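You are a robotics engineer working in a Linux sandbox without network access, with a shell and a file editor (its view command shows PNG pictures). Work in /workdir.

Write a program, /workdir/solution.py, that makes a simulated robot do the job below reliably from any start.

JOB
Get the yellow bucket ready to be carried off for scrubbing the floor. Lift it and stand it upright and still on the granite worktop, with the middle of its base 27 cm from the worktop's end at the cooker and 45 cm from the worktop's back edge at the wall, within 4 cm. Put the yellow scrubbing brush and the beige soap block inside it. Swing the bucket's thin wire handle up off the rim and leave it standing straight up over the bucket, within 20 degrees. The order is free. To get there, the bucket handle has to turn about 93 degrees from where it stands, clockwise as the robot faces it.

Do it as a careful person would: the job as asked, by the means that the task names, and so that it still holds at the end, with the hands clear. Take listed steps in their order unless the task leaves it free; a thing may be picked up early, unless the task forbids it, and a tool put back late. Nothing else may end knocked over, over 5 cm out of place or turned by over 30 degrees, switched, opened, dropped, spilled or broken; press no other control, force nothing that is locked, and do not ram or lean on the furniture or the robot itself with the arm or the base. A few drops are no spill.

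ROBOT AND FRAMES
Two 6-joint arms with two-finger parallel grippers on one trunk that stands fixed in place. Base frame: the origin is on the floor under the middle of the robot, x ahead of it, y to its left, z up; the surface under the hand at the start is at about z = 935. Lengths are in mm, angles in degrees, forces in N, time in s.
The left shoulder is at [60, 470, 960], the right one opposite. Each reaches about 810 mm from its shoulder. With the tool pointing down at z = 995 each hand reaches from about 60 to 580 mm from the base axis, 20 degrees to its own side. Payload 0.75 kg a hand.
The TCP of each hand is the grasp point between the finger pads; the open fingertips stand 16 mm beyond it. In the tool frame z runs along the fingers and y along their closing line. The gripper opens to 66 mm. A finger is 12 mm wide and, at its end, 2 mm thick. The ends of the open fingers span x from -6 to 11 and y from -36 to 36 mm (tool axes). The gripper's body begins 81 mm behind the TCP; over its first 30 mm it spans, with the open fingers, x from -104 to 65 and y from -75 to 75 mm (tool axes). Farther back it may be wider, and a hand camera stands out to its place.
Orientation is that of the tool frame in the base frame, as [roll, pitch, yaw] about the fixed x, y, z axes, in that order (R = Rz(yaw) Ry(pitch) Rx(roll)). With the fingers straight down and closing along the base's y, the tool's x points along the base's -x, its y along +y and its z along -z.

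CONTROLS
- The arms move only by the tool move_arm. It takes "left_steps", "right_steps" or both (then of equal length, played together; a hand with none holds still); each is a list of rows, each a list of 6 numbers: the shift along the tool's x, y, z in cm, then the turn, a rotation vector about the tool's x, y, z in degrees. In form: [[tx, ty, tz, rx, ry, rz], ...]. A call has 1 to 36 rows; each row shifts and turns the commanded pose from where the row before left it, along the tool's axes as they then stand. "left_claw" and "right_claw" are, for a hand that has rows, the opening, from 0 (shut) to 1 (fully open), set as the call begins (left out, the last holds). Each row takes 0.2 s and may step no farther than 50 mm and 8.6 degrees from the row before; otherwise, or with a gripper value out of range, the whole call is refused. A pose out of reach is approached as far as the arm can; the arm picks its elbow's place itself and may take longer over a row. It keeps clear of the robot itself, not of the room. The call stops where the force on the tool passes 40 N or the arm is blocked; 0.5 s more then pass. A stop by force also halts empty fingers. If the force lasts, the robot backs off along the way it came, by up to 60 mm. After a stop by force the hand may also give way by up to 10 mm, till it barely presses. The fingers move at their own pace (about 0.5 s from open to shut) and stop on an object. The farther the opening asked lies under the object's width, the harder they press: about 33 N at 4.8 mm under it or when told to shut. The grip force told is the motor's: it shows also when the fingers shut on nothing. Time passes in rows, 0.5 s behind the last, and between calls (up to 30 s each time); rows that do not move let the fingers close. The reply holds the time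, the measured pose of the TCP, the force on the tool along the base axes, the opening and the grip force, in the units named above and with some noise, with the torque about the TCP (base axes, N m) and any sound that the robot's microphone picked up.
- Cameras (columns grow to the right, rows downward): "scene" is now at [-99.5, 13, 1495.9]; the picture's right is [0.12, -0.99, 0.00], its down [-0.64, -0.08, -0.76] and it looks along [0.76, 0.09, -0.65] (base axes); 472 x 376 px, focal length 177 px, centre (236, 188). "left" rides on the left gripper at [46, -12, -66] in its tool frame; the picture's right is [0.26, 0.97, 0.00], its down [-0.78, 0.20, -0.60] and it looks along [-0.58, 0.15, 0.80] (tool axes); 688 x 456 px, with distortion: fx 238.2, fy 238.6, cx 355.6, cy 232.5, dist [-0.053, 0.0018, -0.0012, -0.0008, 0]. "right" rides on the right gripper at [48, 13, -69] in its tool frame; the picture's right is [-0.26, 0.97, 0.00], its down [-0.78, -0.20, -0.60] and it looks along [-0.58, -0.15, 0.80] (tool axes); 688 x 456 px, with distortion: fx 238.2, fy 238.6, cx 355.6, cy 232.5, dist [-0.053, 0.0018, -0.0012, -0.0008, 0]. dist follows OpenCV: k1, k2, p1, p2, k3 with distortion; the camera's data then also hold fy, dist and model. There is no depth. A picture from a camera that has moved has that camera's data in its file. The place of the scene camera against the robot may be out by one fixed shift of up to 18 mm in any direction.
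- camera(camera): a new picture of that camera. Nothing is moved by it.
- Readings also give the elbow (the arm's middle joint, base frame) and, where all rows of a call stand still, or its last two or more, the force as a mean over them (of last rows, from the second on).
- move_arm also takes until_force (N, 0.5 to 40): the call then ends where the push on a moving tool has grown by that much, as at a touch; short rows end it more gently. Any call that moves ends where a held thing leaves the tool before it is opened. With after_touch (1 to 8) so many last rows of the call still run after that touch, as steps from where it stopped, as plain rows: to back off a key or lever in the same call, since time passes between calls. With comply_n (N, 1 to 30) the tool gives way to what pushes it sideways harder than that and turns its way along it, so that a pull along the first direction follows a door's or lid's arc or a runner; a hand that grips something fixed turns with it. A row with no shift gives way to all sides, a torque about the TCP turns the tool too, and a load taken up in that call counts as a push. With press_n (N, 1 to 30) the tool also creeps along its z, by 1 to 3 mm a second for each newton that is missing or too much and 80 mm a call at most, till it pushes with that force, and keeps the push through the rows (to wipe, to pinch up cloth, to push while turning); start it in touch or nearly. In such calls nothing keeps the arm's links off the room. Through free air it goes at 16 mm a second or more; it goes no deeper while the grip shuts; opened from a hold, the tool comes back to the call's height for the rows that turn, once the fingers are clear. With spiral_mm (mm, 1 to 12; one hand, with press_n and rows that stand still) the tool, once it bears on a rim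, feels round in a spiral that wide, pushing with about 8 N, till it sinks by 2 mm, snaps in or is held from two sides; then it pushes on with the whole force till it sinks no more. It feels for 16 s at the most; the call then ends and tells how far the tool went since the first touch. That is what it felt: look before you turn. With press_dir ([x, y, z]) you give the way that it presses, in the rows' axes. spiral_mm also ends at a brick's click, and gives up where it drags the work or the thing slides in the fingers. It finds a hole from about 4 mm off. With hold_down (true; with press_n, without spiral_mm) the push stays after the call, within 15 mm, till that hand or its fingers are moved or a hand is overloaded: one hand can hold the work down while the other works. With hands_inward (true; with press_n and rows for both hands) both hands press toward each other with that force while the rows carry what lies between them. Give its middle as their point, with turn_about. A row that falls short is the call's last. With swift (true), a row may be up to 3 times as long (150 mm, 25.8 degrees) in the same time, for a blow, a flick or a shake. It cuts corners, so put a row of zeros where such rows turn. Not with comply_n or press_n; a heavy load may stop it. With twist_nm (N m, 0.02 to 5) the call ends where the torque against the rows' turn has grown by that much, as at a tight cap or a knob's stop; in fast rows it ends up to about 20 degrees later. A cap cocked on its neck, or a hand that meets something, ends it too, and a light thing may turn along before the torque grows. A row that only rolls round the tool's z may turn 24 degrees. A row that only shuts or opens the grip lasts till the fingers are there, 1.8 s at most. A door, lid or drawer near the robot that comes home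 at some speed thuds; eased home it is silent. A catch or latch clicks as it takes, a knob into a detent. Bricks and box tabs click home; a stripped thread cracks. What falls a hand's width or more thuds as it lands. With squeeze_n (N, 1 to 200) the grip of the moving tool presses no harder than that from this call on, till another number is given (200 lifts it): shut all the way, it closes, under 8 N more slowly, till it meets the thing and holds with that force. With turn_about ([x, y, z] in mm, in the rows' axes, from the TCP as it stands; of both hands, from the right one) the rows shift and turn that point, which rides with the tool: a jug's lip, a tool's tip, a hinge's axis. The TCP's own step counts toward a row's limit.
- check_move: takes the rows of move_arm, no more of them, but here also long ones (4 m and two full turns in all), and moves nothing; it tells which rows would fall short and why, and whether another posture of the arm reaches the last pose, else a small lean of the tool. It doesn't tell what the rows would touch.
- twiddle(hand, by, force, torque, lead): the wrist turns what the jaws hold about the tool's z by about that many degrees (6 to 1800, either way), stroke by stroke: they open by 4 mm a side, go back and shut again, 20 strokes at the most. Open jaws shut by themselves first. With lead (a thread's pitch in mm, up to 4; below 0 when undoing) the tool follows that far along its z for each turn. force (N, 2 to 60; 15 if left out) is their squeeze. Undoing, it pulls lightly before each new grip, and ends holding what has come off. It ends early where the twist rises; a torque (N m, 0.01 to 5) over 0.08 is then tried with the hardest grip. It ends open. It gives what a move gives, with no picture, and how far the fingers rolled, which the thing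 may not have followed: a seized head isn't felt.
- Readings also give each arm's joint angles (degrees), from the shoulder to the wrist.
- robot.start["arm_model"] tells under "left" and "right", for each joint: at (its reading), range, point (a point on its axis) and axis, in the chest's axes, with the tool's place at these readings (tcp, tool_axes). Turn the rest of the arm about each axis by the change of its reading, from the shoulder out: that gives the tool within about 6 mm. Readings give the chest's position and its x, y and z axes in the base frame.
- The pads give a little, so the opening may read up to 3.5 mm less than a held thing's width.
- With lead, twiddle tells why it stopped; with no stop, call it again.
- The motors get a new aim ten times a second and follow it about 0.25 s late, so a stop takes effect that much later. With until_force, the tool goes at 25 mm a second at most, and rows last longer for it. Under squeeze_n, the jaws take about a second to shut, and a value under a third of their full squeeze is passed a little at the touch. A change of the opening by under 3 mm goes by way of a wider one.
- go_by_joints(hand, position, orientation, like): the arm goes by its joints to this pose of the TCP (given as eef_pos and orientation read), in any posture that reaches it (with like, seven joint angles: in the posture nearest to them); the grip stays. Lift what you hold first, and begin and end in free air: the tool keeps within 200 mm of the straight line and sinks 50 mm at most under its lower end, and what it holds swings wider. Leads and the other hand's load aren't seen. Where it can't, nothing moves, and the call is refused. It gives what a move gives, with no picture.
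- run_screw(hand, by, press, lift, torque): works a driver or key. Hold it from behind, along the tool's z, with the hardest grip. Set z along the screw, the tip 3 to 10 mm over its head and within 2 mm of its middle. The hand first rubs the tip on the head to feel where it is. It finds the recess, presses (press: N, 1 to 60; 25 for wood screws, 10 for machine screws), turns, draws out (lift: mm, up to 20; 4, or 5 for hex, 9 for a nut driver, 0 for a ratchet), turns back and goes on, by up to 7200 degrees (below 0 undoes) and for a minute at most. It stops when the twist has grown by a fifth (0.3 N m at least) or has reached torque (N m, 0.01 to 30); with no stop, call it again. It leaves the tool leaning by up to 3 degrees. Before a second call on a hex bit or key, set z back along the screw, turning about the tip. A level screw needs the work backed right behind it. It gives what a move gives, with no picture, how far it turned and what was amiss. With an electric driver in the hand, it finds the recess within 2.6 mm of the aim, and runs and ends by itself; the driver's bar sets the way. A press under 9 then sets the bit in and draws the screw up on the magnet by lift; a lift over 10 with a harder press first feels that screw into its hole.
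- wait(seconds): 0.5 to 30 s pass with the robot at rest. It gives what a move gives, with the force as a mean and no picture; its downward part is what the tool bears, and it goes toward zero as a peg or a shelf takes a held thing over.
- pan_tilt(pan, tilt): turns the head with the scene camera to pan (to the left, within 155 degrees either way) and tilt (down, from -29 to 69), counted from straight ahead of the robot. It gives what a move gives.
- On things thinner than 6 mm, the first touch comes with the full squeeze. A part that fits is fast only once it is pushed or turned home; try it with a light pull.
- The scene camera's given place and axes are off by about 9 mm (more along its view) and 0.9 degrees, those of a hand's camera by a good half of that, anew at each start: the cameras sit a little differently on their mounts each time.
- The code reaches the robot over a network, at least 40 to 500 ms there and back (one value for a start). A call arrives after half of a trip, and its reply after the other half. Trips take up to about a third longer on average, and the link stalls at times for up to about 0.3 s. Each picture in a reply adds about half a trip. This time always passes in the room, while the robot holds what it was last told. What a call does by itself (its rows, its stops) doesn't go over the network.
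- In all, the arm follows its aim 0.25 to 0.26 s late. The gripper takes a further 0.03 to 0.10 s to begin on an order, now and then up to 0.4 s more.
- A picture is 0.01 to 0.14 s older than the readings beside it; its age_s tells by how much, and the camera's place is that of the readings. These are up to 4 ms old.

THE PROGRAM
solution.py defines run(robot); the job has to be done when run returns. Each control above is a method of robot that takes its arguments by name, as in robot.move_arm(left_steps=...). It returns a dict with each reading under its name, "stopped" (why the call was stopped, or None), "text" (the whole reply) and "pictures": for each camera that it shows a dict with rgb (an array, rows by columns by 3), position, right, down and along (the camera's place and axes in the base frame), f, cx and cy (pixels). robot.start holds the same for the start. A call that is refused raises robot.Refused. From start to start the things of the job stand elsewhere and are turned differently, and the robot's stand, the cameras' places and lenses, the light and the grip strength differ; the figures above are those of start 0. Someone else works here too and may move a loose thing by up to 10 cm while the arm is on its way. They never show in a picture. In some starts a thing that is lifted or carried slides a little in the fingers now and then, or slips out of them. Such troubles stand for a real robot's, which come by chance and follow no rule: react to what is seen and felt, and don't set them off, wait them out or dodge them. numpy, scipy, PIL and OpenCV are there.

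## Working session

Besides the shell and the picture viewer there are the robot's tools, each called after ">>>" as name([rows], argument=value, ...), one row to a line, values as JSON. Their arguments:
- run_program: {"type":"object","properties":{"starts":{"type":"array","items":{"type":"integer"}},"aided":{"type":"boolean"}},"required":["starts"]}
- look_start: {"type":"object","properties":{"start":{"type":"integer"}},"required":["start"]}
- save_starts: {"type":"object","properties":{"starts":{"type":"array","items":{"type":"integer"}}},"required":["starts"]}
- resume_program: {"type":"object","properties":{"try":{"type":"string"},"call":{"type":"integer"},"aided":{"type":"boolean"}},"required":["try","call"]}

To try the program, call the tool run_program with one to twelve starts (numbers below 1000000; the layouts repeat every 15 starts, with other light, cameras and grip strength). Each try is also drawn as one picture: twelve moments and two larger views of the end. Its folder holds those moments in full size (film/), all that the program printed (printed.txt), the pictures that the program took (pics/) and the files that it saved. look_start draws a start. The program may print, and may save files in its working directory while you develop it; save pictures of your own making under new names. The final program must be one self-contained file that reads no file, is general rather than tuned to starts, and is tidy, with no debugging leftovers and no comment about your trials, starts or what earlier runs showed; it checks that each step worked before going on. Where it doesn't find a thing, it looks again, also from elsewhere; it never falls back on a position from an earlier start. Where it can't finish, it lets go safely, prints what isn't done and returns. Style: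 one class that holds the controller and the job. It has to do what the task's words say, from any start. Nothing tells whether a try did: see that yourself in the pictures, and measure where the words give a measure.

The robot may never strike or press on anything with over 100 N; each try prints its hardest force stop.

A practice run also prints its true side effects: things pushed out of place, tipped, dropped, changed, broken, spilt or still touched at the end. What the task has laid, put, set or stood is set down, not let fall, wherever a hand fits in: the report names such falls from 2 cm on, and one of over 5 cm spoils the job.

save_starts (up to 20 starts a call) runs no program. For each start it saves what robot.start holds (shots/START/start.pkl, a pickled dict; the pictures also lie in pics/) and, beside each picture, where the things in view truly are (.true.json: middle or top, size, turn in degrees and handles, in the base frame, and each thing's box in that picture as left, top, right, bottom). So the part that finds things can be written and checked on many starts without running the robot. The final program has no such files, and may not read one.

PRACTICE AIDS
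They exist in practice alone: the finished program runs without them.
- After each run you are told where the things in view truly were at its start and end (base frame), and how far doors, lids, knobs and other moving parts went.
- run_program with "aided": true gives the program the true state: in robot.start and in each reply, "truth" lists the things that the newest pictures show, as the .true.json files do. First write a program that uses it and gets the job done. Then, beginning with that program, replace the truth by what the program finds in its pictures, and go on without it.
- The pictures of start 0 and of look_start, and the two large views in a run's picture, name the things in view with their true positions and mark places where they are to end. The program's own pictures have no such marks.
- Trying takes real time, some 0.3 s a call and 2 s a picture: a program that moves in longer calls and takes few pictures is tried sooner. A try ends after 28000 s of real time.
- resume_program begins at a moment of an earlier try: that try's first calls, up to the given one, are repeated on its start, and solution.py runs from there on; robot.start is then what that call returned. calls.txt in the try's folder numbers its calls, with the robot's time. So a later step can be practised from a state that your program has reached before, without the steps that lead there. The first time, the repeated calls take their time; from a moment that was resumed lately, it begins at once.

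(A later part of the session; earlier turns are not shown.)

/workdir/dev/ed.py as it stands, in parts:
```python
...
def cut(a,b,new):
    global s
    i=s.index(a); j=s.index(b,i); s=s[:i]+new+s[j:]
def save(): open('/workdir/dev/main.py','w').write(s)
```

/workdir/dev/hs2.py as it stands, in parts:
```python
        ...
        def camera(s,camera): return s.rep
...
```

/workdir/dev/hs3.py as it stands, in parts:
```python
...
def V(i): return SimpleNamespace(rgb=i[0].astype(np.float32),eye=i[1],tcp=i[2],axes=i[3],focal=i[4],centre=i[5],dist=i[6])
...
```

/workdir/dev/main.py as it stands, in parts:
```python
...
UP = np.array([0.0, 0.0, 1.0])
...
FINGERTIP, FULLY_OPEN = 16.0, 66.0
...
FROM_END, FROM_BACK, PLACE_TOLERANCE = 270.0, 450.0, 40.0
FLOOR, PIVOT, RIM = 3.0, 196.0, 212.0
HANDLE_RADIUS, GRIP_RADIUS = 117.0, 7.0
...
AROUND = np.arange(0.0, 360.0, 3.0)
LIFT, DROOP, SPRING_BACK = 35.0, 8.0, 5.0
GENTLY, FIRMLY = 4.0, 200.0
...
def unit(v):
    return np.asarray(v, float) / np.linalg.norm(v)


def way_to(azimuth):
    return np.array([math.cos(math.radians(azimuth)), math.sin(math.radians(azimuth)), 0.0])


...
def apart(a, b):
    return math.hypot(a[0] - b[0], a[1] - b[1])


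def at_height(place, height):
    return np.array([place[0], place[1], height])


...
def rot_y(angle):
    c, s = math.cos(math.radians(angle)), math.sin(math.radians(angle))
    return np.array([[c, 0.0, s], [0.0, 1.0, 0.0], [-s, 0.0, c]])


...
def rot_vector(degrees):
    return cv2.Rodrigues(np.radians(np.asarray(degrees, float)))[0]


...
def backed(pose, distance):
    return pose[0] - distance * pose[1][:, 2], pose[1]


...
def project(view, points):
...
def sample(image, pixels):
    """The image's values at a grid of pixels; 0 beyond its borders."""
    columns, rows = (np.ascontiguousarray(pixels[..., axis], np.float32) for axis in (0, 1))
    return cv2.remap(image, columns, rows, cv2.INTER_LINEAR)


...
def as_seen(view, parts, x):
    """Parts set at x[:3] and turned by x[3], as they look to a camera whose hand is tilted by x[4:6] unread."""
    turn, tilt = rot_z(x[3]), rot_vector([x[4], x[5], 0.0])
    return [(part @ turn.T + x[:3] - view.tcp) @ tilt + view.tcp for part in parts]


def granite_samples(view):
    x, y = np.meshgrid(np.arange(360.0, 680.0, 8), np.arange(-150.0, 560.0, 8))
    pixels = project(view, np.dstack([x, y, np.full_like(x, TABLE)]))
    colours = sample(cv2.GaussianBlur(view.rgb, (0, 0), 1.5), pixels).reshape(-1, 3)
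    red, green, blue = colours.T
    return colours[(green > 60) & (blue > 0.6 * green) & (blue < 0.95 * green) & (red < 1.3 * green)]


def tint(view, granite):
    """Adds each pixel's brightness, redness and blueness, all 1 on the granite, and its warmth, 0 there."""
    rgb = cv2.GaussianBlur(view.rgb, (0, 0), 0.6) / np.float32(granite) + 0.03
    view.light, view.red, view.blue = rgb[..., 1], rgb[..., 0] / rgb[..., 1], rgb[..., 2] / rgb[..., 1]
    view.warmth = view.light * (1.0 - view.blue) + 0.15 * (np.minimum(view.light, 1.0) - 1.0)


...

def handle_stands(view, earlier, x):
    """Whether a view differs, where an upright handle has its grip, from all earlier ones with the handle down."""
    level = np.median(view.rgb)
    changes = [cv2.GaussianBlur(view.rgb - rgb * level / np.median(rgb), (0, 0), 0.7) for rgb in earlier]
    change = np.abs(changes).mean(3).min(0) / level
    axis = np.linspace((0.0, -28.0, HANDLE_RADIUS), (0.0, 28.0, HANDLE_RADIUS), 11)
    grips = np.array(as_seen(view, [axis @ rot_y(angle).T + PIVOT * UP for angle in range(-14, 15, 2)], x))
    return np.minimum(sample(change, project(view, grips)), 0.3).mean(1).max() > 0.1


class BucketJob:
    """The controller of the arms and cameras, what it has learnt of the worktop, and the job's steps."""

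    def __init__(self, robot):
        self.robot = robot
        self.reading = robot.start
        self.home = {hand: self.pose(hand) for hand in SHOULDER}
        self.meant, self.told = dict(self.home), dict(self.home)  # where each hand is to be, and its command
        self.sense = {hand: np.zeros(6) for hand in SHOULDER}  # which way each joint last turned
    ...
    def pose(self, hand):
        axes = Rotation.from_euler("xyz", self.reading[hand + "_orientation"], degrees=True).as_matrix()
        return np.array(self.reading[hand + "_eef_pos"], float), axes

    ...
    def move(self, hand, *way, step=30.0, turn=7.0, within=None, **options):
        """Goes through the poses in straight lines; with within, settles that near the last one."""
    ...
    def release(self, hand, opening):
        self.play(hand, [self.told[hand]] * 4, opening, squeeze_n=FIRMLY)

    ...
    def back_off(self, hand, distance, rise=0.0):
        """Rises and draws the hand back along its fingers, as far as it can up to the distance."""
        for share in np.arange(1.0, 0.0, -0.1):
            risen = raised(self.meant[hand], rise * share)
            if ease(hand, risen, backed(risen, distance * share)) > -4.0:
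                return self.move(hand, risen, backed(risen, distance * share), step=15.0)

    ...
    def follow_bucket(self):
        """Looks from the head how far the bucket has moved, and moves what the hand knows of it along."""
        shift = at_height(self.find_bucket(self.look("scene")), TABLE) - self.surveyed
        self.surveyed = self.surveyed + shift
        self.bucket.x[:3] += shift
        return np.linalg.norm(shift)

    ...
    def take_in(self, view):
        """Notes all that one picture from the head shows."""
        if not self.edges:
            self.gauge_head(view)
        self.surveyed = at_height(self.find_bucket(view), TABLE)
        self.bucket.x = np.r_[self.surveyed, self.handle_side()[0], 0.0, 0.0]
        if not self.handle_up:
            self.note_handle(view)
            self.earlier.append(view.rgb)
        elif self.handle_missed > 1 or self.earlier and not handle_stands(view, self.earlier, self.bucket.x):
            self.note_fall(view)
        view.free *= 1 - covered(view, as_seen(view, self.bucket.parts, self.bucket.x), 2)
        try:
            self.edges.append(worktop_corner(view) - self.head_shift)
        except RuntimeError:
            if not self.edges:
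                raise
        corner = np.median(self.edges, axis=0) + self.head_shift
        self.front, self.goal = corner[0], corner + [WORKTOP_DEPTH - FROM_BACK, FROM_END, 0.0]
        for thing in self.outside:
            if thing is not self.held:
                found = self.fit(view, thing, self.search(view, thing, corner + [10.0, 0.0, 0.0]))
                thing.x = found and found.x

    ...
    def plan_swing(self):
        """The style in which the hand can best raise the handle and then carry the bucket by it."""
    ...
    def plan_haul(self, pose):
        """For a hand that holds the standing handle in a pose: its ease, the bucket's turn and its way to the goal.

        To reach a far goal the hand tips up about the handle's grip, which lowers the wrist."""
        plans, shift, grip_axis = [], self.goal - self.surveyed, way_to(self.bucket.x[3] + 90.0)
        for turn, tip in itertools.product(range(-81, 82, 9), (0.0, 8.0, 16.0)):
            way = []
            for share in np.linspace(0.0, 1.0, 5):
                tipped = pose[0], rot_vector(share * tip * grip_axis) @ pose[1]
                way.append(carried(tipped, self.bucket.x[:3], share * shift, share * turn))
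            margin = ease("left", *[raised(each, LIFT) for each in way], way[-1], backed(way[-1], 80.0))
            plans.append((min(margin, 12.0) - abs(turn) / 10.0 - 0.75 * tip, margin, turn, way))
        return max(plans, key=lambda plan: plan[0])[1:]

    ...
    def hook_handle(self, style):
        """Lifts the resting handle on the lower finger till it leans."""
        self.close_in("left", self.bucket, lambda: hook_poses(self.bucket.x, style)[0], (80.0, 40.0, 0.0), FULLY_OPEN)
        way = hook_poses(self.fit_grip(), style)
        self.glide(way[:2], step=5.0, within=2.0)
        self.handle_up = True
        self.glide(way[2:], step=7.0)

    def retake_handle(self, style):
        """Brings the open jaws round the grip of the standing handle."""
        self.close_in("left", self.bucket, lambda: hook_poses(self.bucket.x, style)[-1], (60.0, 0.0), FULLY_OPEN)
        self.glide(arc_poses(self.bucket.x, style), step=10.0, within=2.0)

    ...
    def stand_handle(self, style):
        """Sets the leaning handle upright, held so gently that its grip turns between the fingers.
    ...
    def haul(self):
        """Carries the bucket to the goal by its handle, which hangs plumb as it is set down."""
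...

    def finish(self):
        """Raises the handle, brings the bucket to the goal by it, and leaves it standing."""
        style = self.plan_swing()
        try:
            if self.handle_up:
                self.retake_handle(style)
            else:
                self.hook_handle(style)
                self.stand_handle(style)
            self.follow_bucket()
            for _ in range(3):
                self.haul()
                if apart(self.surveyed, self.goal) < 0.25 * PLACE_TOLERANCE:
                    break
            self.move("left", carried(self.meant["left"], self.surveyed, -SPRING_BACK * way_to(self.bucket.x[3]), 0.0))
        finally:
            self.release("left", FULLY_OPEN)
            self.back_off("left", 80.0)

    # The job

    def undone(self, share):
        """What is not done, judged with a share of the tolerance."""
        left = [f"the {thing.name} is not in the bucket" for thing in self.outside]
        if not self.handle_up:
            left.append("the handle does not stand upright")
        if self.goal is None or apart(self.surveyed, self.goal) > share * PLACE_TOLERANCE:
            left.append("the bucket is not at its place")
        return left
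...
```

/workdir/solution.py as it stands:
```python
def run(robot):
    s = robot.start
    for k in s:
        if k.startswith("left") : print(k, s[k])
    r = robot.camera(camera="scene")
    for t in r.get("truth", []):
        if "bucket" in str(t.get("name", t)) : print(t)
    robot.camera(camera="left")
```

```bash
cd /workdir/runs; for r in 020_* 021_start4 021_start9 025_* 026_*; do echo "$r hauls=$(grep -c ' haul ' $r/trace.txt) $(tail -1 $r/printed.txt | grep -o 'H.*')"; done; for r in 027_*; do echo "$r $(awk '{print $4}' $r/calls.txt | tail -34 | cut -c1 | tr -d '\n')"; done; grep -A40 stand_handle 026_start3017/trace.txt | cut -c1-150
```

```text
020_start1005 hauls=1 H-1
020_start1021 hauls=1 H2
020_start1037 hauls=1 H2
020_start1053 hauls=1 H0
020_start1069 hauls=1 H1
020_start1087 hauls=1 H-1
020_start1103 hauls=2 H1
020_start1122 hauls=1 H-0
021_start4 hauls=1 H-2
021_start9 hauls=1 H-0
025_start2 hauls=1 H1
025_start2017 hauls=1 H-0
025_start2056 hauls=1 H2
025_start3000 hauls=1 H1
025_start3001 hauls=1 H1
025_start3003 hauls=1 H2
025_start3006 hauls=1 H-2
026_start3015 hauls=2 H2
026_start3016 hauls=2 H2
026_start3017 hauls=2 H5
027_start4500 mmccmcmcmcmccmmmcmmmmcmmmmmmcmmmmc
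027_start4501 mcmmmmmcmmmmmmcmmmmmmcmmmmmmcmmmmc
027_start4502 cmmcmccmmcmmmmcmmmmmmcmmmmmmcmmmmc
027_start4503 mmccmcmcmcmccmmcmmmmmcmmmmmmcmmmmc
027_start4504 mccmcmcmcmccmmmcmmmmmcmmmmmmcmmmmc
027_start4505 mmccmcmcmcmccmmmcmmmmcmmmmmmcmmmmc
027_start4506 cmcmmmmcmmccmmmcmmmmmcmmmmmmcmmmmc
027_start4507 mcmcmmcmmccmmmcmmmmmmcmmmmmmcmmmmc
#94 stand_handle [(-5, 1)]
#95 fit bucket hand q0.87 err=[-4 3 -8] yaw -0 tilt [0 -6]
#96 l4 [348 167 1219] e=[-2 -0 -0] w=66.0 
#97 l8 [348 167 1219] e=[-2 -1 -0] w=15.3 B[427,136,1055]y-108t0 H42
#98 l9 [385 154 1243] e=[-0 1 -2] w=14.3 B[423,137,1056]y-107t0 S[415,144,972]y137t0 R[419,139,1033]y-40t0 H19
#99 l9 [427 139 1250] e=[0 2 -3] w=13.9 B[427,133,1056]y-111t1 S[420,141,973]y134t1 R[423,135,1033]y-44t1 H0
#100 fit bucket scene q0.90 err=[-7 5 0] yaw -0 tilt [-0 0]
#100 haul []
#101 l4 [429 138 1250] e=[2 1 -3] w=13.3 B[428,131,1056]y-111t1 S[420,139,972]y134t1 R[424,133,1033]y-44t1
#102 l4 [430 137 1280] e=[2 -0 -8] w=13.3 B[432,134,1086]y-110t3 S[427,140,1002]y135t3 R[429,135,1063]y-43t3 H-3
#103 l9 [497 55 1275] e=[2 -2 -13] w=13.3 B[518,44,1089]y-94t3 S[513,48,1004]y151t3 R[515,44,1065]y-27t3 H11
#104 l2 [499 52 1263] e=[3 -5 -18] w=12.9 B[517,41,1076]y-94t3 S[511,46,992]y151t3 R[514,42,1053]y-27t3 H12
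#105 l8 [499 52 1265] e=[3 -5 -17] w=13.6 B[492,42,1075]y-98t4 S[488,46,990]y147t4 R[489,42,1051]y-30t4 H-3
#106 l6 [500 51 1244] e=[1 -2 -8] w=13.3 B[495,37,1055]y-98t0 S[485,41,971]y147t0 R[490,37,1032]y-31t0 H6
#107 fit bucket scene q0.65 err=[-13 8 0] yaw 4 tilt [-0 0]
#107 haul []
#108 l4 [500 51 1245] e=[1 -1 -8] w=12.6 S[485,42,971]y147t0 R[490,38,1032]y-31t0
#109 l4 [502 48 1276] e=[3 -4 -12] w=12.6 B[498,40,1085]y-97t3 S[493,44,1001]y148t3 R[495,40,1062]y-30t3 H2
#110 l5 [510 59 1269] e=[4 -5 -18] w=12.6 B[507,51,1079]y-97t3 S[502,57,995]y148t3 R[504,52,1056]y-30t3 H1
#111 l2 [510 60 1263] e=[4 -4 -17] w=12.6 B[506,52,1073]y-97t3 S[500,58,989]y148t3 R[503,53,1050]y-30t3
#112 l8 [510 60 1263] e=[4 -4 -18] w=13.3 B[503,49,1072]y-98t2 S[497,54,988]y147t2 R[500,50,1049]y-30t2
#113 l6 [513 60 1244] e=[3 -1 -7] w=13.3 B[511,45,1055]y-98t0 S[501,50,971]y147t0 R[506,46,1032]y-31t0 H7
#114 fit bucket scene q0.65 err=[-14 8 0] yaw 5 tilt [-0 0]
#115 l1 [517 60 1245] e=[2 0 -6] w=13.3 B[511,46,1055]y-98t0 S[501,50,972]y147t0 R[506,46,1033]y-31t0 H5
#116 l4 [518 61 1250] e=[3 1 -1] w=65.3 B[511,45,1055]y-98t0 S[501,50,971]y147t0 R[506,46,1032]y-31t0
#117 l7 [437 60 1248] e=[2 2 -3] w=65.3 
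#118 l25 [301 470 1159] e=[1 0 1] w=65.3 
#119 fit bucket scene q0.88 err=[-8 4 0] yaw 4 tilt [-0 0]
#119 goal [491 55] bucket [503 49] handle [177 3] up True
#119 mounts [(([-3., -4., 4]), 0.63), (([-1., 3., 3]), 0.55)]
```

```bash
cd /workdir/dev; cat > peek.py <<'EOF'
def run(robot):
    for k in range(4):
        r = robot.camera(camera="scene")
        print(r.get("time"), [t["now"] for t in r.get("truth", []) if t["name"] == "bucket handle"])
        robot.wait(seconds=20)
EOF
cp peek.py ../solution.py
```

```text
(no output)
```

>>> resume_program(try="027_start4501", call=189, aided=true)

```text
start 4501: the program ran to its end; ended at 407 s after 8 calls; force stops 0; side effects: none; picture: runs/031_start4501/film.png
truly, at the start (base frame, mm): bucket middle [543.0, -84.0, 1055.0], turned -90.0 degrees; far worktop top [460.0, 170.0, 949.0], turned -90.0 degrees; scrubbing brush middle [543.0, 310.0, 991.0], turned -1.0 degrees; soap block middle [385.0, 255.0, 968.0], turned -176.0 degrees; bucket handle middle [437.0, -85.0, 1139.0], turned to 93.0 degrees (shut 93.0, open -93.0); front left burner knob middle [268.0, -473.0, 832.0], turned to 0.0 degrees (shut 0.0, open 180.0); back left burner knob middle [268.0, -545.0, 832.0], turned to 0.0 degrees (shut 0.0, open 180.0); oven dial middle [268.0, -340.0, 832.0], turned to 0.0 degrees (shut 0.0, open 240.0); cooker glass lid middle [492.0, -675.0, 940.0], turned to -0.0 degrees (shut 0.0, open 90.0); middle burner knob middle [268.0, -618.0, 832.0], turned to 0.0 degrees (shut 0.0, open 180.0); coffee cup middle [692.0, 636.0, 1196.0], turned 71.0 degrees
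truly, at the end (base frame, mm): bucket middle [452.0, 44.0, 1055.0], turned -117.0 degrees; far worktop top [460.0, 170.0, 949.0], turned -90.0 degrees; scrubbing brush middle [454.0, 48.0, 1032.0], turned -44.0 degrees; soap block middle [442.0, 56.0, 971.0], turned 136.0 degrees; bucket handle middle [440.0, 50.0, 1250.0], turned to 7.1 degrees (shut 93.0, open -93.0); front left burner knob middle [268.0, -473.0, 832.0], turned to 0.0 degrees (shut 0.0, open 180.0); back left burner knob middle [268.0, -545.0, 832.0], turned to 0.0 degrees (shut 0.0, open 180.0); oven dial middle [268.0, -340.0, 832.0], turned to 0.0 degrees (shut 0.0, open 240.0); cooker glass lid middle [492.0, -675.0, 940.0], turned to -0.0 degrees (shut 0.0, open 90.0); middle burner knob middle [268.0, -618.0, 832.0], turned to 0.0 degrees (shut 0.0, open 180.0); tea strainer middle [850.0, 45.0, 1271.0], turned -90.0 degrees; potato masher middle [850.0, 125.0, 1226.0], turned -90.0 degrees; slotted spoon middle [850.0, -30.0, 1206.0], turned -90.0 degrees; bottle opener middle [851.0, 187.0, 1265.0], turned -90.0 degrees; sauce spoon middle [850.0, 255.0, 1246.0], turned -90.0 degrees; long bread board middle [788.0, 15.0, 957.0], turned -89.0 degrees
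truly, parts that move: bucket handle turns from 93 (shut) to -93 (open) degrees: 93 at the start, -4.3 to 93 on the way, 7.1 at the end; front left burner knob turns from 0 (shut) to 180 (open) degrees: 0 at the start, 0 to 0 on the way, 0 at the end; back left burner knob turns from 0 (shut) to 180 (open) degrees: 0 at the start, 0 to 0 on the way, 0 at the end; oven dial turns from 0 (shut) to 240 (open) degrees: 0 at the start, 0 to 0 on the way, 0 at the end; cooker glass lid turns from 0 (shut) to 90 (open) degrees: -0 at the start, -0 to -0 on the way, -0 at the end; middle burner knob turns from 0 (shut) to 180 (open) degrees: 0 at the start, 0 to 0 on the way, 0 at the end
None [7.1]
None [7.1]
None [7.1]
None [7.1]
```

```bash
cd /workdir/dev; cmp main.py main_v9.py && echo "main = v9"; head -3 ../solution.py; cat ed.py; echo ----; cat sim.py | head -120; ls
```

```text
main = v9
def run(robot):
    for k in range(4):
        r = robot.camera(camera="scene")
s=open('/workdir/dev/main.py').read()
def rep(a,b):
    global s
    assert s.count(a)>=1,a
    s=s.replace(a,b)
def cut(a,b,new):
    global s
    i=s.index(a); j=s.index(b,i); s=s[:i]+new+s[j:]
def save(): open('/workdir/dev/main.py','w').write(s)
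----
exec(open('dv2.py').read())
import io, contextlib, collections
START=pickle.load(open('../shots/0/start.pkl','rb'))
class R:
    start=START
    class Refused(Exception): pass
class J(BucketJob):
    def setup(s,seed):
        g=s.g=np.random.default_rng(seed); U=g.uniform
        s.corner=np.array([g.choice([285.,335.]),g.choice([-270.,-220.,-170.]),TABLE]); c=s.corner
        s.T={'bucket':np.r_[c+[U(95,260),U(80,195),0],U(-180,180),0,0]}
        while True:
            a=np.r_[c+[U(29,240),U(470,590),0],U(-180,180),0,0]; b=np.r_[c+[U(190,330),U(460,635),0],U(-180,180),0,0]
            if s.clear(a,b): break
        s.T['soap'],s.T['brush']=a,b
        s.truetilt={h:g.normal(0,3,2).clip(-7,7) for h in SHOULDER}; s.off=np.r_[g.normal(0,10,2),0]
        s.victim=g.choice(['bucket','soap','brush','none']); s.when=g.integers(0,3) if s.victim=='bucket' else 0
        s.log=[]; s.w=66; s.mingap=99; s.nstep=0
    def clear(s,a,b):
        pts=lambda x,l:np.array([x[:3]+way_to(x[3])*t for t in np.linspace(-l,l,7)])
        return np.linalg.norm(pts(a,20)[:,None]-pts(b,55),axis=2).min()>75
    def look(s,c): pass
    def play(s,hand,aims,opening=None,**k): s.told[hand]=aims[-1]
    def settle(s,*a): pass
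    def pose(s,hand): return s.meant[hand] if hasattr(s,"meant") else BucketJob.pose(s,hand)
    def seen(s,n): return s.T[n]+np.r_[s.off+s.head_shift,0,0,0]
    def find_bucket(s,v): return s.seen('bucket')[:3]
    def vote(s,w): s.votes=-(wrap(AROUND-s.T['bucket'][3])/w)**2
    def take_in(s,v):
        s.surveyed=s.find_bucket(v); s.vote(8); s.bucket.x=np.r_[s.surveyed,s.T['bucket'][3],0,0]
        c=s.corner+s.off+s.head_shift; s.front,s.goal=c[0],c+[165,270,0]
        for t in s.outside:
            if t is not s.held: t.x=s.seen(t.name)
    def disturb(s,thing):
        if thing.name==s.victim:
            s.when-=1
            if s.when==-1:
                for _ in range(50):
                    x=s.T[thing.name].copy(); x[:3]+=way_to(s.g.uniform(0,360))*s.g.uniform(60,100); r=x[:3]-s.corner
                    m=85 if thing is s.bucket else 45
                    oth={**s.T,thing.name:x}; out=[t.name for t in s.outside]
                    if r[0]>m and r[1]>m and r[1]<680 and all(apart(oth['bucket'],oth[n])>(165 if n=='brush' else 135) for n in out) and (len(out)<2 or s.clear(oth['soap'],oth['brush'])):
                        s.T[thing.name]=x; s.log.append(f'MOVED {thing.name}'); return
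    def look_closer(s,hand,thing,all_round=False):
        before=thing.x; thing.x=s.T[thing.name].copy(); s.tilt[hand]=s.truetilt[hand]+s.g.normal(0,.6,2)
        if thing is s.bucket: s.vote(4); s.mismatch=thing.x[:3]-s.surveyed
        return apart(before,thing.x)
    def close_in(s,hand,thing,*a): s.disturb(thing); BucketJob.close_in(s,hand,thing,*a)
    def seek(s,thing):
        p=s.lookout(thing.x[:2])
        if p is None: s.log.append('no lookout')
        else: s.travel('left',p)
        s.look_closer('left',thing); return True
    def pinch(s,hand,force=0): s.w=s.want; return s.w
    def release(s,*a): s.w=66
    def opening(s,hand): return s.w
    def fit_grip(s): return s.bucket.x
    def carry(s,hand,way,plumb=False):
        BucketJob.carry(s,hand,way,plumb); d=way[-1][1]@way[0][1].T; turn=math.degrees(math.atan2(d[1,0],d[0,0]))
        b=s.T['bucket']; b[:2]=(way[-1][0]+rot_z(turn)@(b[:3]-way[0][0]))[:2]; b[3]+=turn; s.log.append(hand[0].upper() if not plumb else 'haul')
        for t in s.outside:
            if apart(b,s.T[t.name])<130: s.log.append('BUMP')
    def carry_by_rim(s): s.want=4.4; BucketJob.carry_by_rim(s)
    def stow(s,t): s.want=t.width-2; BucketJob.stow(s,t); s.log.append(t.name)
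    def finish(s): s.want=12; BucketJob.finish(s)
    def take_step(s):
        s.nstep+=1
        try: BucketJob.take_step(s)
        except Trouble as t: s.log.append(f'<{t}>'); raise
floor_colours=lambda *a:1
floor_differs=lambda *a:True
def one(seed):
    j=J(R()); j.setup(seed); T0={k:(v[:4]-np.r_[0,0,949,0])[[0,1,3]].round() for k,v in j.T.items()}; o=io.StringIO()
    with contextlib.redirect_stdout(o): j.work()
    ok='stands ready' in o.getvalue()
    log=[f"{k}x{n}" if (n:=len(list(g)))>1 else k for k,g in itertools.groupby(j.log)]
    return seed,ok,j.nstep,' '.join(log)[:330],j.corner[:2],T0,{k:v[[0,1,3]].round() for k,v in j.T.items()},j.truetilt
if __name__=='__main__' and len(sys.argv)>2:
    from multiprocessing import Pool
    seeds=range(int(sys.argv[1]),int(sys.argv[2])) if sys.argv[1]!='s' else [int(a) for a in sys.argv[2:]]
    res=Pool(2).map(one,seeds,1)
    print('ok',sum(r[1] for r in res),'of',len(res),'steps',sorted(collections.Counter(r[2] for r in res).items()))
    for r in res:
        if not r[1] or r[2]>8 or 'BUMP' in r[3] or sys.argv[1]=='s': print(r[0],r[1],r[2],r[3],'\n     ',r[4],' '.join(f"{k}{v}" for k,v in r[6].items()),r[7]['left'])
a1.py
a2.py
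a3.py
a4.py
a5.py
a6.py
b1.py
b2.py
build.sh
c1.py
c2.py
c3.py
c4.py
c5.py
c6.py
c7.py
c8.py
c9.py
cam.py
devtools.py
dv.py
dv2.py
e1.py
e2.py
e3.py
e4.py
e5.py
e6.py
ed.py
fl.py
fl2.py
fl3.py
force1.py
force_tip.py
g1.py
g2.py
g3.py
h1.py
h2.py
harness.py
hs.py
hs2.py
hs3.py
hs4.py
k1.py
k2.py
k3.py
k4.py
k5.py
k6.py
k7.py
k8.py
k9.py
lib0.py
main.py
main_v1.py
main_v2.py
main_v3.py
main_v4.py
main_v5.py
main_v6.py
main_v7.py
main_v8.py
main_v9.py
mont.py
motion.py
p1.py
p2.py
p3.py
peek.py
res.py
s2.py
s3.py
s4.py
sim.py
simx.py
sv.py
sv2.py
sv3.py
sv4.py
sv5.py
sv6.py
sv7.py
svs.sh
tf.sh
tr.sh
vision.py
x1.py
```

```bash
cd /workdir/runs; for r in 020_start1103 026_start3015 026_start3016 025_start3006 025_start2056; do echo "== $r"; grep -A40 stand_handle $r/trace.txt | grep -v "mounts\|goal\|fit bucket" | sed 's/ S\[[^ ]*//; s/ R\[[^ ]*//' | cut -c1-110 | head -24; done
```

```text
== 020_start1103
#115 stand_handle [(0, -1)]
#117 l3 [366 131 1222] e=[-1 -1 -2] w=66.1 H60
#118 l2 [367 132 1223] e=[-0 0 -1] w=66.1 H59
#119 l8 [366 133 1222] e=[-1 1 -2] w=13.7 H46
#120 l9 [398 112 1249] e=[-1 -1 -1] w=13.5 B[430,87,1055]y-126t0 H23
#121 l9 [436 88 1258] e=[-2 -1 -0] w=12.8 B[431,88,1056]y-126t0 H2
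#122 haul []
#123 l4 [437 88 1258] e=[-1 -1 -0] w=12.1
#124 l4 [441 88 1283] e=[3 -1 -10] w=12.1 B[435,87,1082]y-125t1 H-0
#125 l9 [506 47 1282] e=[2 -1 -11] w=12.1 B[503,46,1081]y-125t2 H-1
#126 l2 [508 46 1273] e=[4 -2 -13] w=12.1 B[503,48,1072]y-125t0 H0
#127 l8 [508 45 1272] e=[4 -3 -14] w=12.8 B[503,46,1071]y-125t1
#128 l6 [508 45 1256] e=[0 -0 -1] w=12.6 B[506,44,1055]y-125t0 H3
#129 haul []
#130 l4 [507 45 1256] e=[-0 -0 -1] w=12.1 B[505,44,1055]y-126t0
#131 l4 [510 44 1282] e=[2 -1 -10] w=12.1 B[508,44,1081]y-125t1 H1
#132 l5 [503 41 1274] e=[5 -5 -18] w=12.1 B[499,42,1074]y-125t1
#133 l2 [502 41 1267] e=[4 -5 -18] w=11.9 B[498,42,1066]y-125t1
#134 l8 [501 41 1267] e=[3 -5 -18] w=12.8 B[497,42,1066]y-126t1
#135 l6 [500 40 1256] e=[-0 -1 0] w=12.6 B[498,40,1055]y-126t0 H3
#137 l1 [503 38 1256] e=[-2 -0 0] w=12.6 B[498,40,1055]y-125t0 H2
#138 l4 [503 38 1255] e=[-2 -1 -0] w=65.7 H1
#139 l7 [437 78 1272] e=[-0 -0 1] w=65.7 
#140 l28 [302 470 1160] e=[2 -0 1] w=65.7 
== 026_start3015
#92 stand_handle [(5, -1)]
#94 l3 [389 176 1227] e=[-1 -1 1] w=65.7 H57
#95 l8 [387 176 1226] e=[-3 -1 -1] w=12.9 H44
#96 l9 [412 145 1249] e=[-1 -2 -3] w=12.3 B[439,120,1055]y-144t0 H22
#97 l9 [439 109 1257] e=[-2 -3 -3] w=12.0 B[439,121,1055]y-144t0 H0
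#98 haul []
#99 l4 [439 109 1257] e=[-2 -3 -3] w=11.1 B[439,120,1055]y-144t0 H-0
#100 l4 [441 107 1284] e=[-0 -5 -11] w=11.1 B[440,117,1081]y-144t2 H-2
#101 l13 [496 37 1283] e=[3 -5 -12] w=11.1 B[502,19,1087]y-179t2 H13
#102 l2 [497 37 1271] e=[5 -5 -17] w=10.8 B[502,39,1072]y-179t3 H3
#103 l8 [497 37 1272] e=[4 -5 -16] w=11.4 B[501,48,1072]y-179t1 H2
#104 l6 [498 34 1254] e=[1 -4 -5] w=11.4 B[505,44,1055]y-179t0 H4
#105 haul []
#106 l4 [498 34 1254] e=[1 -4 -5] w=10.8 
#107 l4 [500 33 1283] e=[3 -5 -11] w=10.8 B[505,42,1083]y-179t1 H2
#108 l5 [497 40 1276] e=[7 -5 -18] w=10.8 B[501,50,1076]y-179t1 H1
#109 l2 [496 40 1268] e=[6 -5 -19] w=10.8 B[500,52,1069]y-179t1 H2
#110 l8 [496 41 1268] e=[5 -4 -19] w=11.4 B[500,51,1069]y-179t1
#111 l6 [499 38 1254] e=[3 -3 -4] w=11.4 B[505,48,1055]y-179t0 H4
#113 l1 [499 34 1255] e=[3 -2 -3] w=11.1 H2
#114 l4 [498 32 1256] e=[2 -4 -2] w=66.0 
#115 l7 [499 113 1249] e=[1 -2 -2] w=66.0 
#116 l18 [301 470 1160] e=[0 0 2] w=66.0 
== 026_start3016
#106 stand_handle [(0, 1)]
#108 l4 [333 105 1228] e=[-0 1 2] w=65.8 H58
#109 l8 [332 104 1226] e=[-2 0 -0] w=13.2 B[396,59,1055]y-133t0 H45
#110 l9 [361 78 1250] e=[-1 -1 -1] w=12.8 B[396,61,1055]y-134t0 H23
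#111 l9 [394 50 1260] e=[-2 -0 0] w=12.0 B[396,63,1056]y-135t1 H2
#112 haul []
#113 l4 [396 48 1259] e=[0 -1 -1] w=11.0 B[399,63,1056]y-135t1
#114 l4 [398 49 1284] e=[2 -1 -11] w=11.0 B[401,62,1081]y-135t2 H-2
#115 l13 [454 44 1282] e=[4 -4 -13] w=11.0 B[486,70,1070]y-90t5 H9
#116 l2 [454 43 1273] e=[4 -4 -15] w=11.0 B[484,70,1061]y-89t4 H10
#117 l8 [454 44 1274] e=[4 -4 -14] w=12.2 B[465,64,1058]y-93t2 H0
#118 l6 [455 53 1271] e=[1 9 12] w=12.2 B[466,68,1055]y-92t0 H4
#119 haul []
#120 l4 [454 53 1271] e=[1 9 12] w=11.5 
#121 l4 [459 42 1283] e=[5 -2 -11] w=11.5 B[472,64,1068]y-92t4 H-1
#122 l5 [442 24 1283] e=[4 -4 -11] w=11.5 B[454,47,1068]y-93t3 H0
#123 l2 [441 24 1274] e=[3 -5 -13] w=11.5 B[453,48,1059]y-93t3 H1
#124 l8 [441 24 1274] e=[3 -5 -13] w=12.0 B[452,47,1059]y-93t3
#125 l6 [440 32 1271] e=[-1 8 13] w=12.0 B[454,49,1056]y-92t1 H6
#127 l1 [449 35 1271] e=[3 10 13] w=12.0 B[454,50,1055]y-92t0 H1
#128 l4 [451 27 1257] e=[5 2 -1] w=66.0 H2
#129 l7 [369 18 1246] e=[3 -1 -3] w=66.0 
#130 l29 [302 471 1160] e=[2 0 2] w=66.0 
== 025_start3006
#90 stand_handle [(-5, -1)]
#92 l2 [398 174 1224] e=[-0 -1 -3] w=66.0 H62
#93 l2 [398 174 1225] e=[1 -0 -2] w=66.0 
#94 l2 [399 174 1230] e=[1 0 2] w=66.0 H60
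#95 l2 [398 174 1226] e=[0 0 -1] w=66.0 H62
#96 l8 [397 174 1226] e=[-0 -0 -1] w=13.1 H48
#97 l9 [390 137 1252] e=[1 -0 0] w=12.9 B[385,85,1055]y167t0 H26
#98 l9 [380 94 1264] e=[1 1 4] w=11.7 H6
#99 haul []
#100 l4 [380 93 1264] e=[1 -0 4] w=10.8 H5
#101 l4 [382 91 1287] e=[3 -3 -8] w=10.8 B[385,84,1079]y167t1 H3
#102 l9 [444 6 1284] e=[3 -2 -11] w=10.8 B[447,7,1079]y176t1 H-0
#103 l2 [448 4 1270] e=[6 -4 -19] w=10.8 B[450,8,1065]y176t1 H-1
#104 l8 [447 4 1270] e=[6 -4 -18] w=11.5 B[450,7,1065]y176t1
#105 l6 [445 4 1262] e=[-2 0 2] w=11.5 B[450,6,1055]y176t0 H1
#107 l1 [445 -1 1262] e=[-2 -0 2] w=11.5 B[450,5,1055]y176t0 H-1
#108 l4 [448 -2 1258] e=[1 -2 -2] w=65.8 H-2
#109 l7 [447 77 1269] e=[1 -1 -1] w=65.8 
#110 l20 [302 468 1158] e=[1 -2 0] w=65.8 
== 025_start2056
#100 stand_handle [(0, 1)]
#102 l3 [308 58 1231] e=[-1 -0 0] w=66.0 H59
#103 l8 [308 58 1232] e=[-1 -0 1] w=13.2 H45
#104 l9 [343 44 1256] e=[-1 -1 -0] w=12.8 H24
#105 l9 [384 28 1265] e=[-2 -1 1] w=12.0 H2
#106 haul []
#107 l4 [385 27 1265] e=[-0 -1 1] w=11.0 
#108 l4 [387 26 1292] e=[1 -3 -8] w=11.0 B[390,39,1082]y-110t1 H-0
#109 l9 [449 39 1292] e=[1 -2 -7] w=11.0 B[453,52,1084]y-111t2
#110 l2 [451 39 1283] e=[3 -3 -10] w=11.0 B[454,52,1074]y-110t1 H0
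#111 l8 [451 38 1283] e=[3 -4 -10] w=11.8 B[453,50,1074]y-110t1
#112 l6 [451 37 1264] e=[0 -0 0] w=11.8 B[456,48,1055]y-110t0 H4
#114 l1 [454 35 1264] e=[-1 -1 0] w=11.8 B[455,48,1055]y-110t0 H2
#115 l4 [455 35 1266] e=[-0 -0 2] w=66.0 
#116 l7 [381 64 1276] e=[-1 -0 2] w=66.0 
#117 l25 [301 469 1161] e=[1 -1 3] w=66.0 
```

```bash
cd /workdir/dev; python - <<'EOF'
exec(open('ed.py').read())
cut('def handle_stands(', 'class BucketJob:', '''def handle_stands(view, earlier, x):
    """Whether a streak, where an upright handle has its grip, has grown brighter than what lies beside it.

    Earlier is the brightness of pictures with the handle down; shadows, being broad, do not count."""
    axis = np.linspace((0.0, -28.0, HANDLE_RADIUS), (0.0, 28.0, HANDLE_RADIUS), 11)
    grips = project(view, as_seen(view, [axis @ rot_y(angle).T + PIVOT * UP for angle in range(-14, 15, 2)], x))
    across = unit((grips[:, -1] - grips[:, 0]).mean(0))[::-1] * [5.0, -5.0]
    streaks = []
    for light in earlier:
        on, *beside = (sample(np.log(view.light / light), grips + side * across) for side in (0, -1, 1))
        streaks.append(np.clip(on - np.max(beside, axis=0), -0.3, 0.3).mean(1).max())
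    return np.median(streaks) > 0.12


''')
rep('self.earlier.append(view.rgb)','self.earlier.append(view.light)')
rep('LIFT, DROOP, SPRING_BACK = 35.0, 8.0, 5.0','LIFT, DROOP, SPRING_BACK, CLEAR_OF_HANDLE = 35.0, 8.0, 8.0, 130.0')
rep('way[-1], backed(way[-1], 80.0))\n            plans.append','way[-1], backed(way[-1], CLEAR_OF_HANDLE))\n            plans.append')
cut('    def finish(self):','    # The job\n','''    def relieve_handle(self):
        """Takes the last of the bucket's weight off the arm, and makes up for the arm's springing back with that."""
        place, axes = self.meant["left"]
        place = at_height(place - SPRING_BACK * way_to(self.bucket.x[3]), self.pose("left")[0][2])
        self.move("left", (place, axes))

    def leave_handle(self):
        """Opens the jaws and draws them off so low and so far that a handle lying on the lower finger slides off it."""
        fingers = rot_vector([*self.tilt["left"], 0.0]) @ self.meant["left"][1][:, 2]
        self.release("left", FULLY_OPEN)
        self.back_off("left", CLEAR_OF_HANDLE, max(70.0 * fingers[2], -12.0))

    def finish(self):
        """Raises the handle, brings the bucket to the goal by it, and leaves it standing."""
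        style = self.plan_swing()
        try:
            if self.handle_up:
                self.retake_handle(style)
            else:
                self.hook_handle(style)
                self.stand_handle(style)
            self.follow_bucket()
            for _ in range(3):
                self.haul()
                if apart(self.surveyed, self.goal) < 0.35 * PLACE_TOLERANCE:
                    break
            self.relieve_handle()
        finally:
            self.leave_handle()

''')
save()
EOF
cat > hs5.py <<'EOF'
exec(open('hs3.py').read().split('def old')[0])
import main, inspect
src=inspect.getsource(main.handle_stands).replace('> 0.12',''); exec(src)
def VV(i):
    v=V(i); tint(v,np.median(granite_samples(v),axis=0)); return v
pos,neg=[],[]; g=np.random.default_rng(0)
for run,items in res:
    vs=[VV(i) for i in items]
    for k,i in enumerate(items):
        up=abs(i[8])<15
        earlier=[v.light for v,e in zip(vs,items[:k]) if abs(e[8])>80 and (up or apart(e[7],i[7])>30)]
        if not earlier or (not up and k and apart(items[k-1][7],i[7])<5 and run[-4:]!='4501'): continue
        for rep in range(3):
            x=i[7]+(rep>0)*np.r_[g.normal(0,2,2),0,g.normal(0,7),0,0]
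            (pos if up else neg).append((round(float(handle_stands(vs[k],earlier,x)),3),run[8:],k,rep))
print(len(pos),sorted(pos)[:8]); print(len(neg),sorted(neg)[::-1][:8])
EOF
OMP_NUM_THREADS=1 python hs5.py; OMP_NUM_THREADS=1 python p3.py 2>&1 | tail -20 | cut -c1-200
```

```text
255 [(0.146, '020_start1005', 7, 1), (0.175, '019_start13', 7, 2), (0.198, '019_start11', 9, 1), (0.209, '019_start11', 9, 2), (0.215, '018_start10', 5, 2), (0.22, '019_start13', 7, 1), (0.22, '026_start3015', 6, 1), (0.225, '016_start4', 6, 2)]
363 [(0.089, '019_start11', 2, 0), (0.083, '019_start11', 2, 2), (0.075, '019_start11', 4, 2), (0.073, '019_start11', 4, 0), (0.068, '019_start11', 4, 1), (0.064, '019_start11', 2, 1), (0.064, '017_start8', 3, 2), (0.056, '017_start8', 3, 0)]
0 r [25 28/28] [27 29/29] l [26 34/34] [25 33/33] soap [18 43/43] [16 43/43] [9 38/40] [27 34/34] [9 43/43] [18 43/43] brush [18 43/43] [25 27/27] [29 27/27] [23 35/35] [9 43/43] [18 43/43] finish (0,
1 r [19 34/34] [28 33/33] soap [22 43/43] [17 43/43] [15 23/23] [39 23/23] [9 43/43] [22 43/43] brush [22 43/43] [15 43/43] [7 52/52] [16 35/35] [8 43/43] [22 43/43] finish (0, 1) [32 40/65] 22,0 [25 
2 r [21 28/28] [26 29/29] l [17 39/43] [21 24/24] soap [18 43/43] [18 43/43] [7 47/47] [27 35/35] [10 43/43] [18 43/43] brush [18 43/43] [24 28/28] [28 28/28] [22 22/22] [10 43/43] [18 43/43] finish (
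3 r [24 34/34] [19 33/33] l [19 34/34] [27 33/33] soap [21 43/43] [18 43/43] [13 15/15] [35 15/15] [6 43/43] [21 43/43] brush [21 43/43] [15 43/43] [9 43/43] [17 35/35] [6 43/43] [21 43/43] finish (0,
4 r [22 34/34] [19 33/33] l [17 34/34] [27 33/33] soap [21 43/43] [18 31/31] [14 31/31] [25 25/25] [6 43/43] [21 43/43] brush [21 43/43] [17 43/43] [9 32/32] [21 35/35] [7 43/43] [21 43/43] finish (0,
5 l [27 28/28] [19 29/29] l [24 34/34] [17 33/33] soap [21 43/43] [16 43/43] [7 28/28] [28 22/22] [6 43/43] [21 43/43] brush [21 43/43] [17 43/43] [14 52/52] [19 35/35] [6 43/43] [21 43/43] finish (0,
6 r [23 34/34] [25 33/33] soap [20 43/43] [16 43/43] [18 27/27] [30 35/35] [11 43/43] [20 43/43] brush [20 43/43] [18 43/43] [16 46/46] [22 35/35] [10 43/43] [20 43/43] finish (-10, -1) [14 52/63] 12,
7 l [24 34/34] [30 33/33] soap [20 43/43] [20 43/43] [25 29/29] [34 35/35] [11 43/43] [20 43/43] brush [20 43/43] [21 43/43] [12 52/52] [19 35/35] [10 43/43] [20 43/43] finish (0, -1) [12 49/65] 22,0 
8 r [23 34/34] [24 33/33] l [19 34/34] [27 33/33] soap [19 43/43] [17 43/43] [29 30/30] [34 24/24] [8 43/43] [19 43/43] brush [19 43/43] [18 43/43] [15 42/42] [22 35/35] [8 43/43] [19 43/43] finish (0
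9 r [22 28/28] [27 29/29] l [25 34/34] [17 33/33] soap [20 43/43] [17 42/42] [14 38/42] [25 26/26] [7 43/43] [20 43/43] brush [20 43/43] [19 43/43] [8 41/41] [20 35/35] [7 43/43] [20 43/43] finish (0,
10 r [24 34/34] [29 20/20] soap [21 43/43] [17 43/43] [27 32/32] [32 26/26] [9 43/43] [21 43/43] brush [21 43/43] [20 43/43] [9 49/49] [20 35/35] [8 43/43] [21 43/43] finish (0, -1) [14 52/65] 20,0 [1
11 r [19 34/34] [26 33/33] soap [22 43/43] [15 43/43] [22 44/44] [31 29/29] [8 43/43] [22 43/43] brush [22 43/43] [24 30/30] [21 30/30] [19 23/23] [8 43/43] [22 43/43] finish (0, 1) [32 41/65] 22,0 [2
12 l [25 28/28] [19 29/29] l [26 34/34] [21 33/33] soap [21 43/43] [20 43/43] [7 49/49] [28 35/35] [10 43/43] [21 43/43] brush [21 43/43] [18 43/43] [4 52/52] [18 35/35] [10 43/43] [21 43/43] finish (
13 r [22 34/34] [25 33/33] soap [20 43/43] [18 43/43] [8 49/49] [28 35/35] [11 43/43] [20 43/43] brush [20 43/43] [15 43/43] [17 44/44] [24 35/35] [10 43/43] [20 43/43] finish (10, -1) [13 49/63] 16,0
14 r [22 34/34] [23 33/33] l [18 34/34] [26 33/33] soap [19 43/43] [17 43/43] [16 12/12] [27 -1/-1] [8 43/43] [19 43/43] brush [19 43/43] [15 40/40] [9 19/19] [22 26/26] [8 43/43] [19 43/43] finish (0
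```

```bash
cd /workdir/dev; sed -i 's/return np.median(streaks) > 0.12/return np.median(streaks) > 0.11/' main.py
cat > force_fall.py <<'EOF'

FORCED = -14.0
_rh = BucketJob.relieve_handle
def _relieve(s):
    global SPRING_BACK
    keep = SPRING_BACK
    if not hasattr(s, "forced"):
        s.forced = 1; SPRING_BACK = FORCED
    try: _rh(s)
    finally: SPRING_BACK = keep
BucketJob.relieve_handle = _relieve
EOF
cat main.py harness.py force_fall.py > ../solution.py; python -m py_compile ../solution.py && echo ok
cat > tail.sh <<'EOF'
for r in "$@"; do echo "== $r"; awk '/ stand_handle /{f=1} f' $r/trace.txt | grep -v "mounts\|fit bucket" | sed 's/ S\[[^ ]*//; s/ R\[[^ ]*//' | cut -c1-120; done
EOF
```

```text
ok
```

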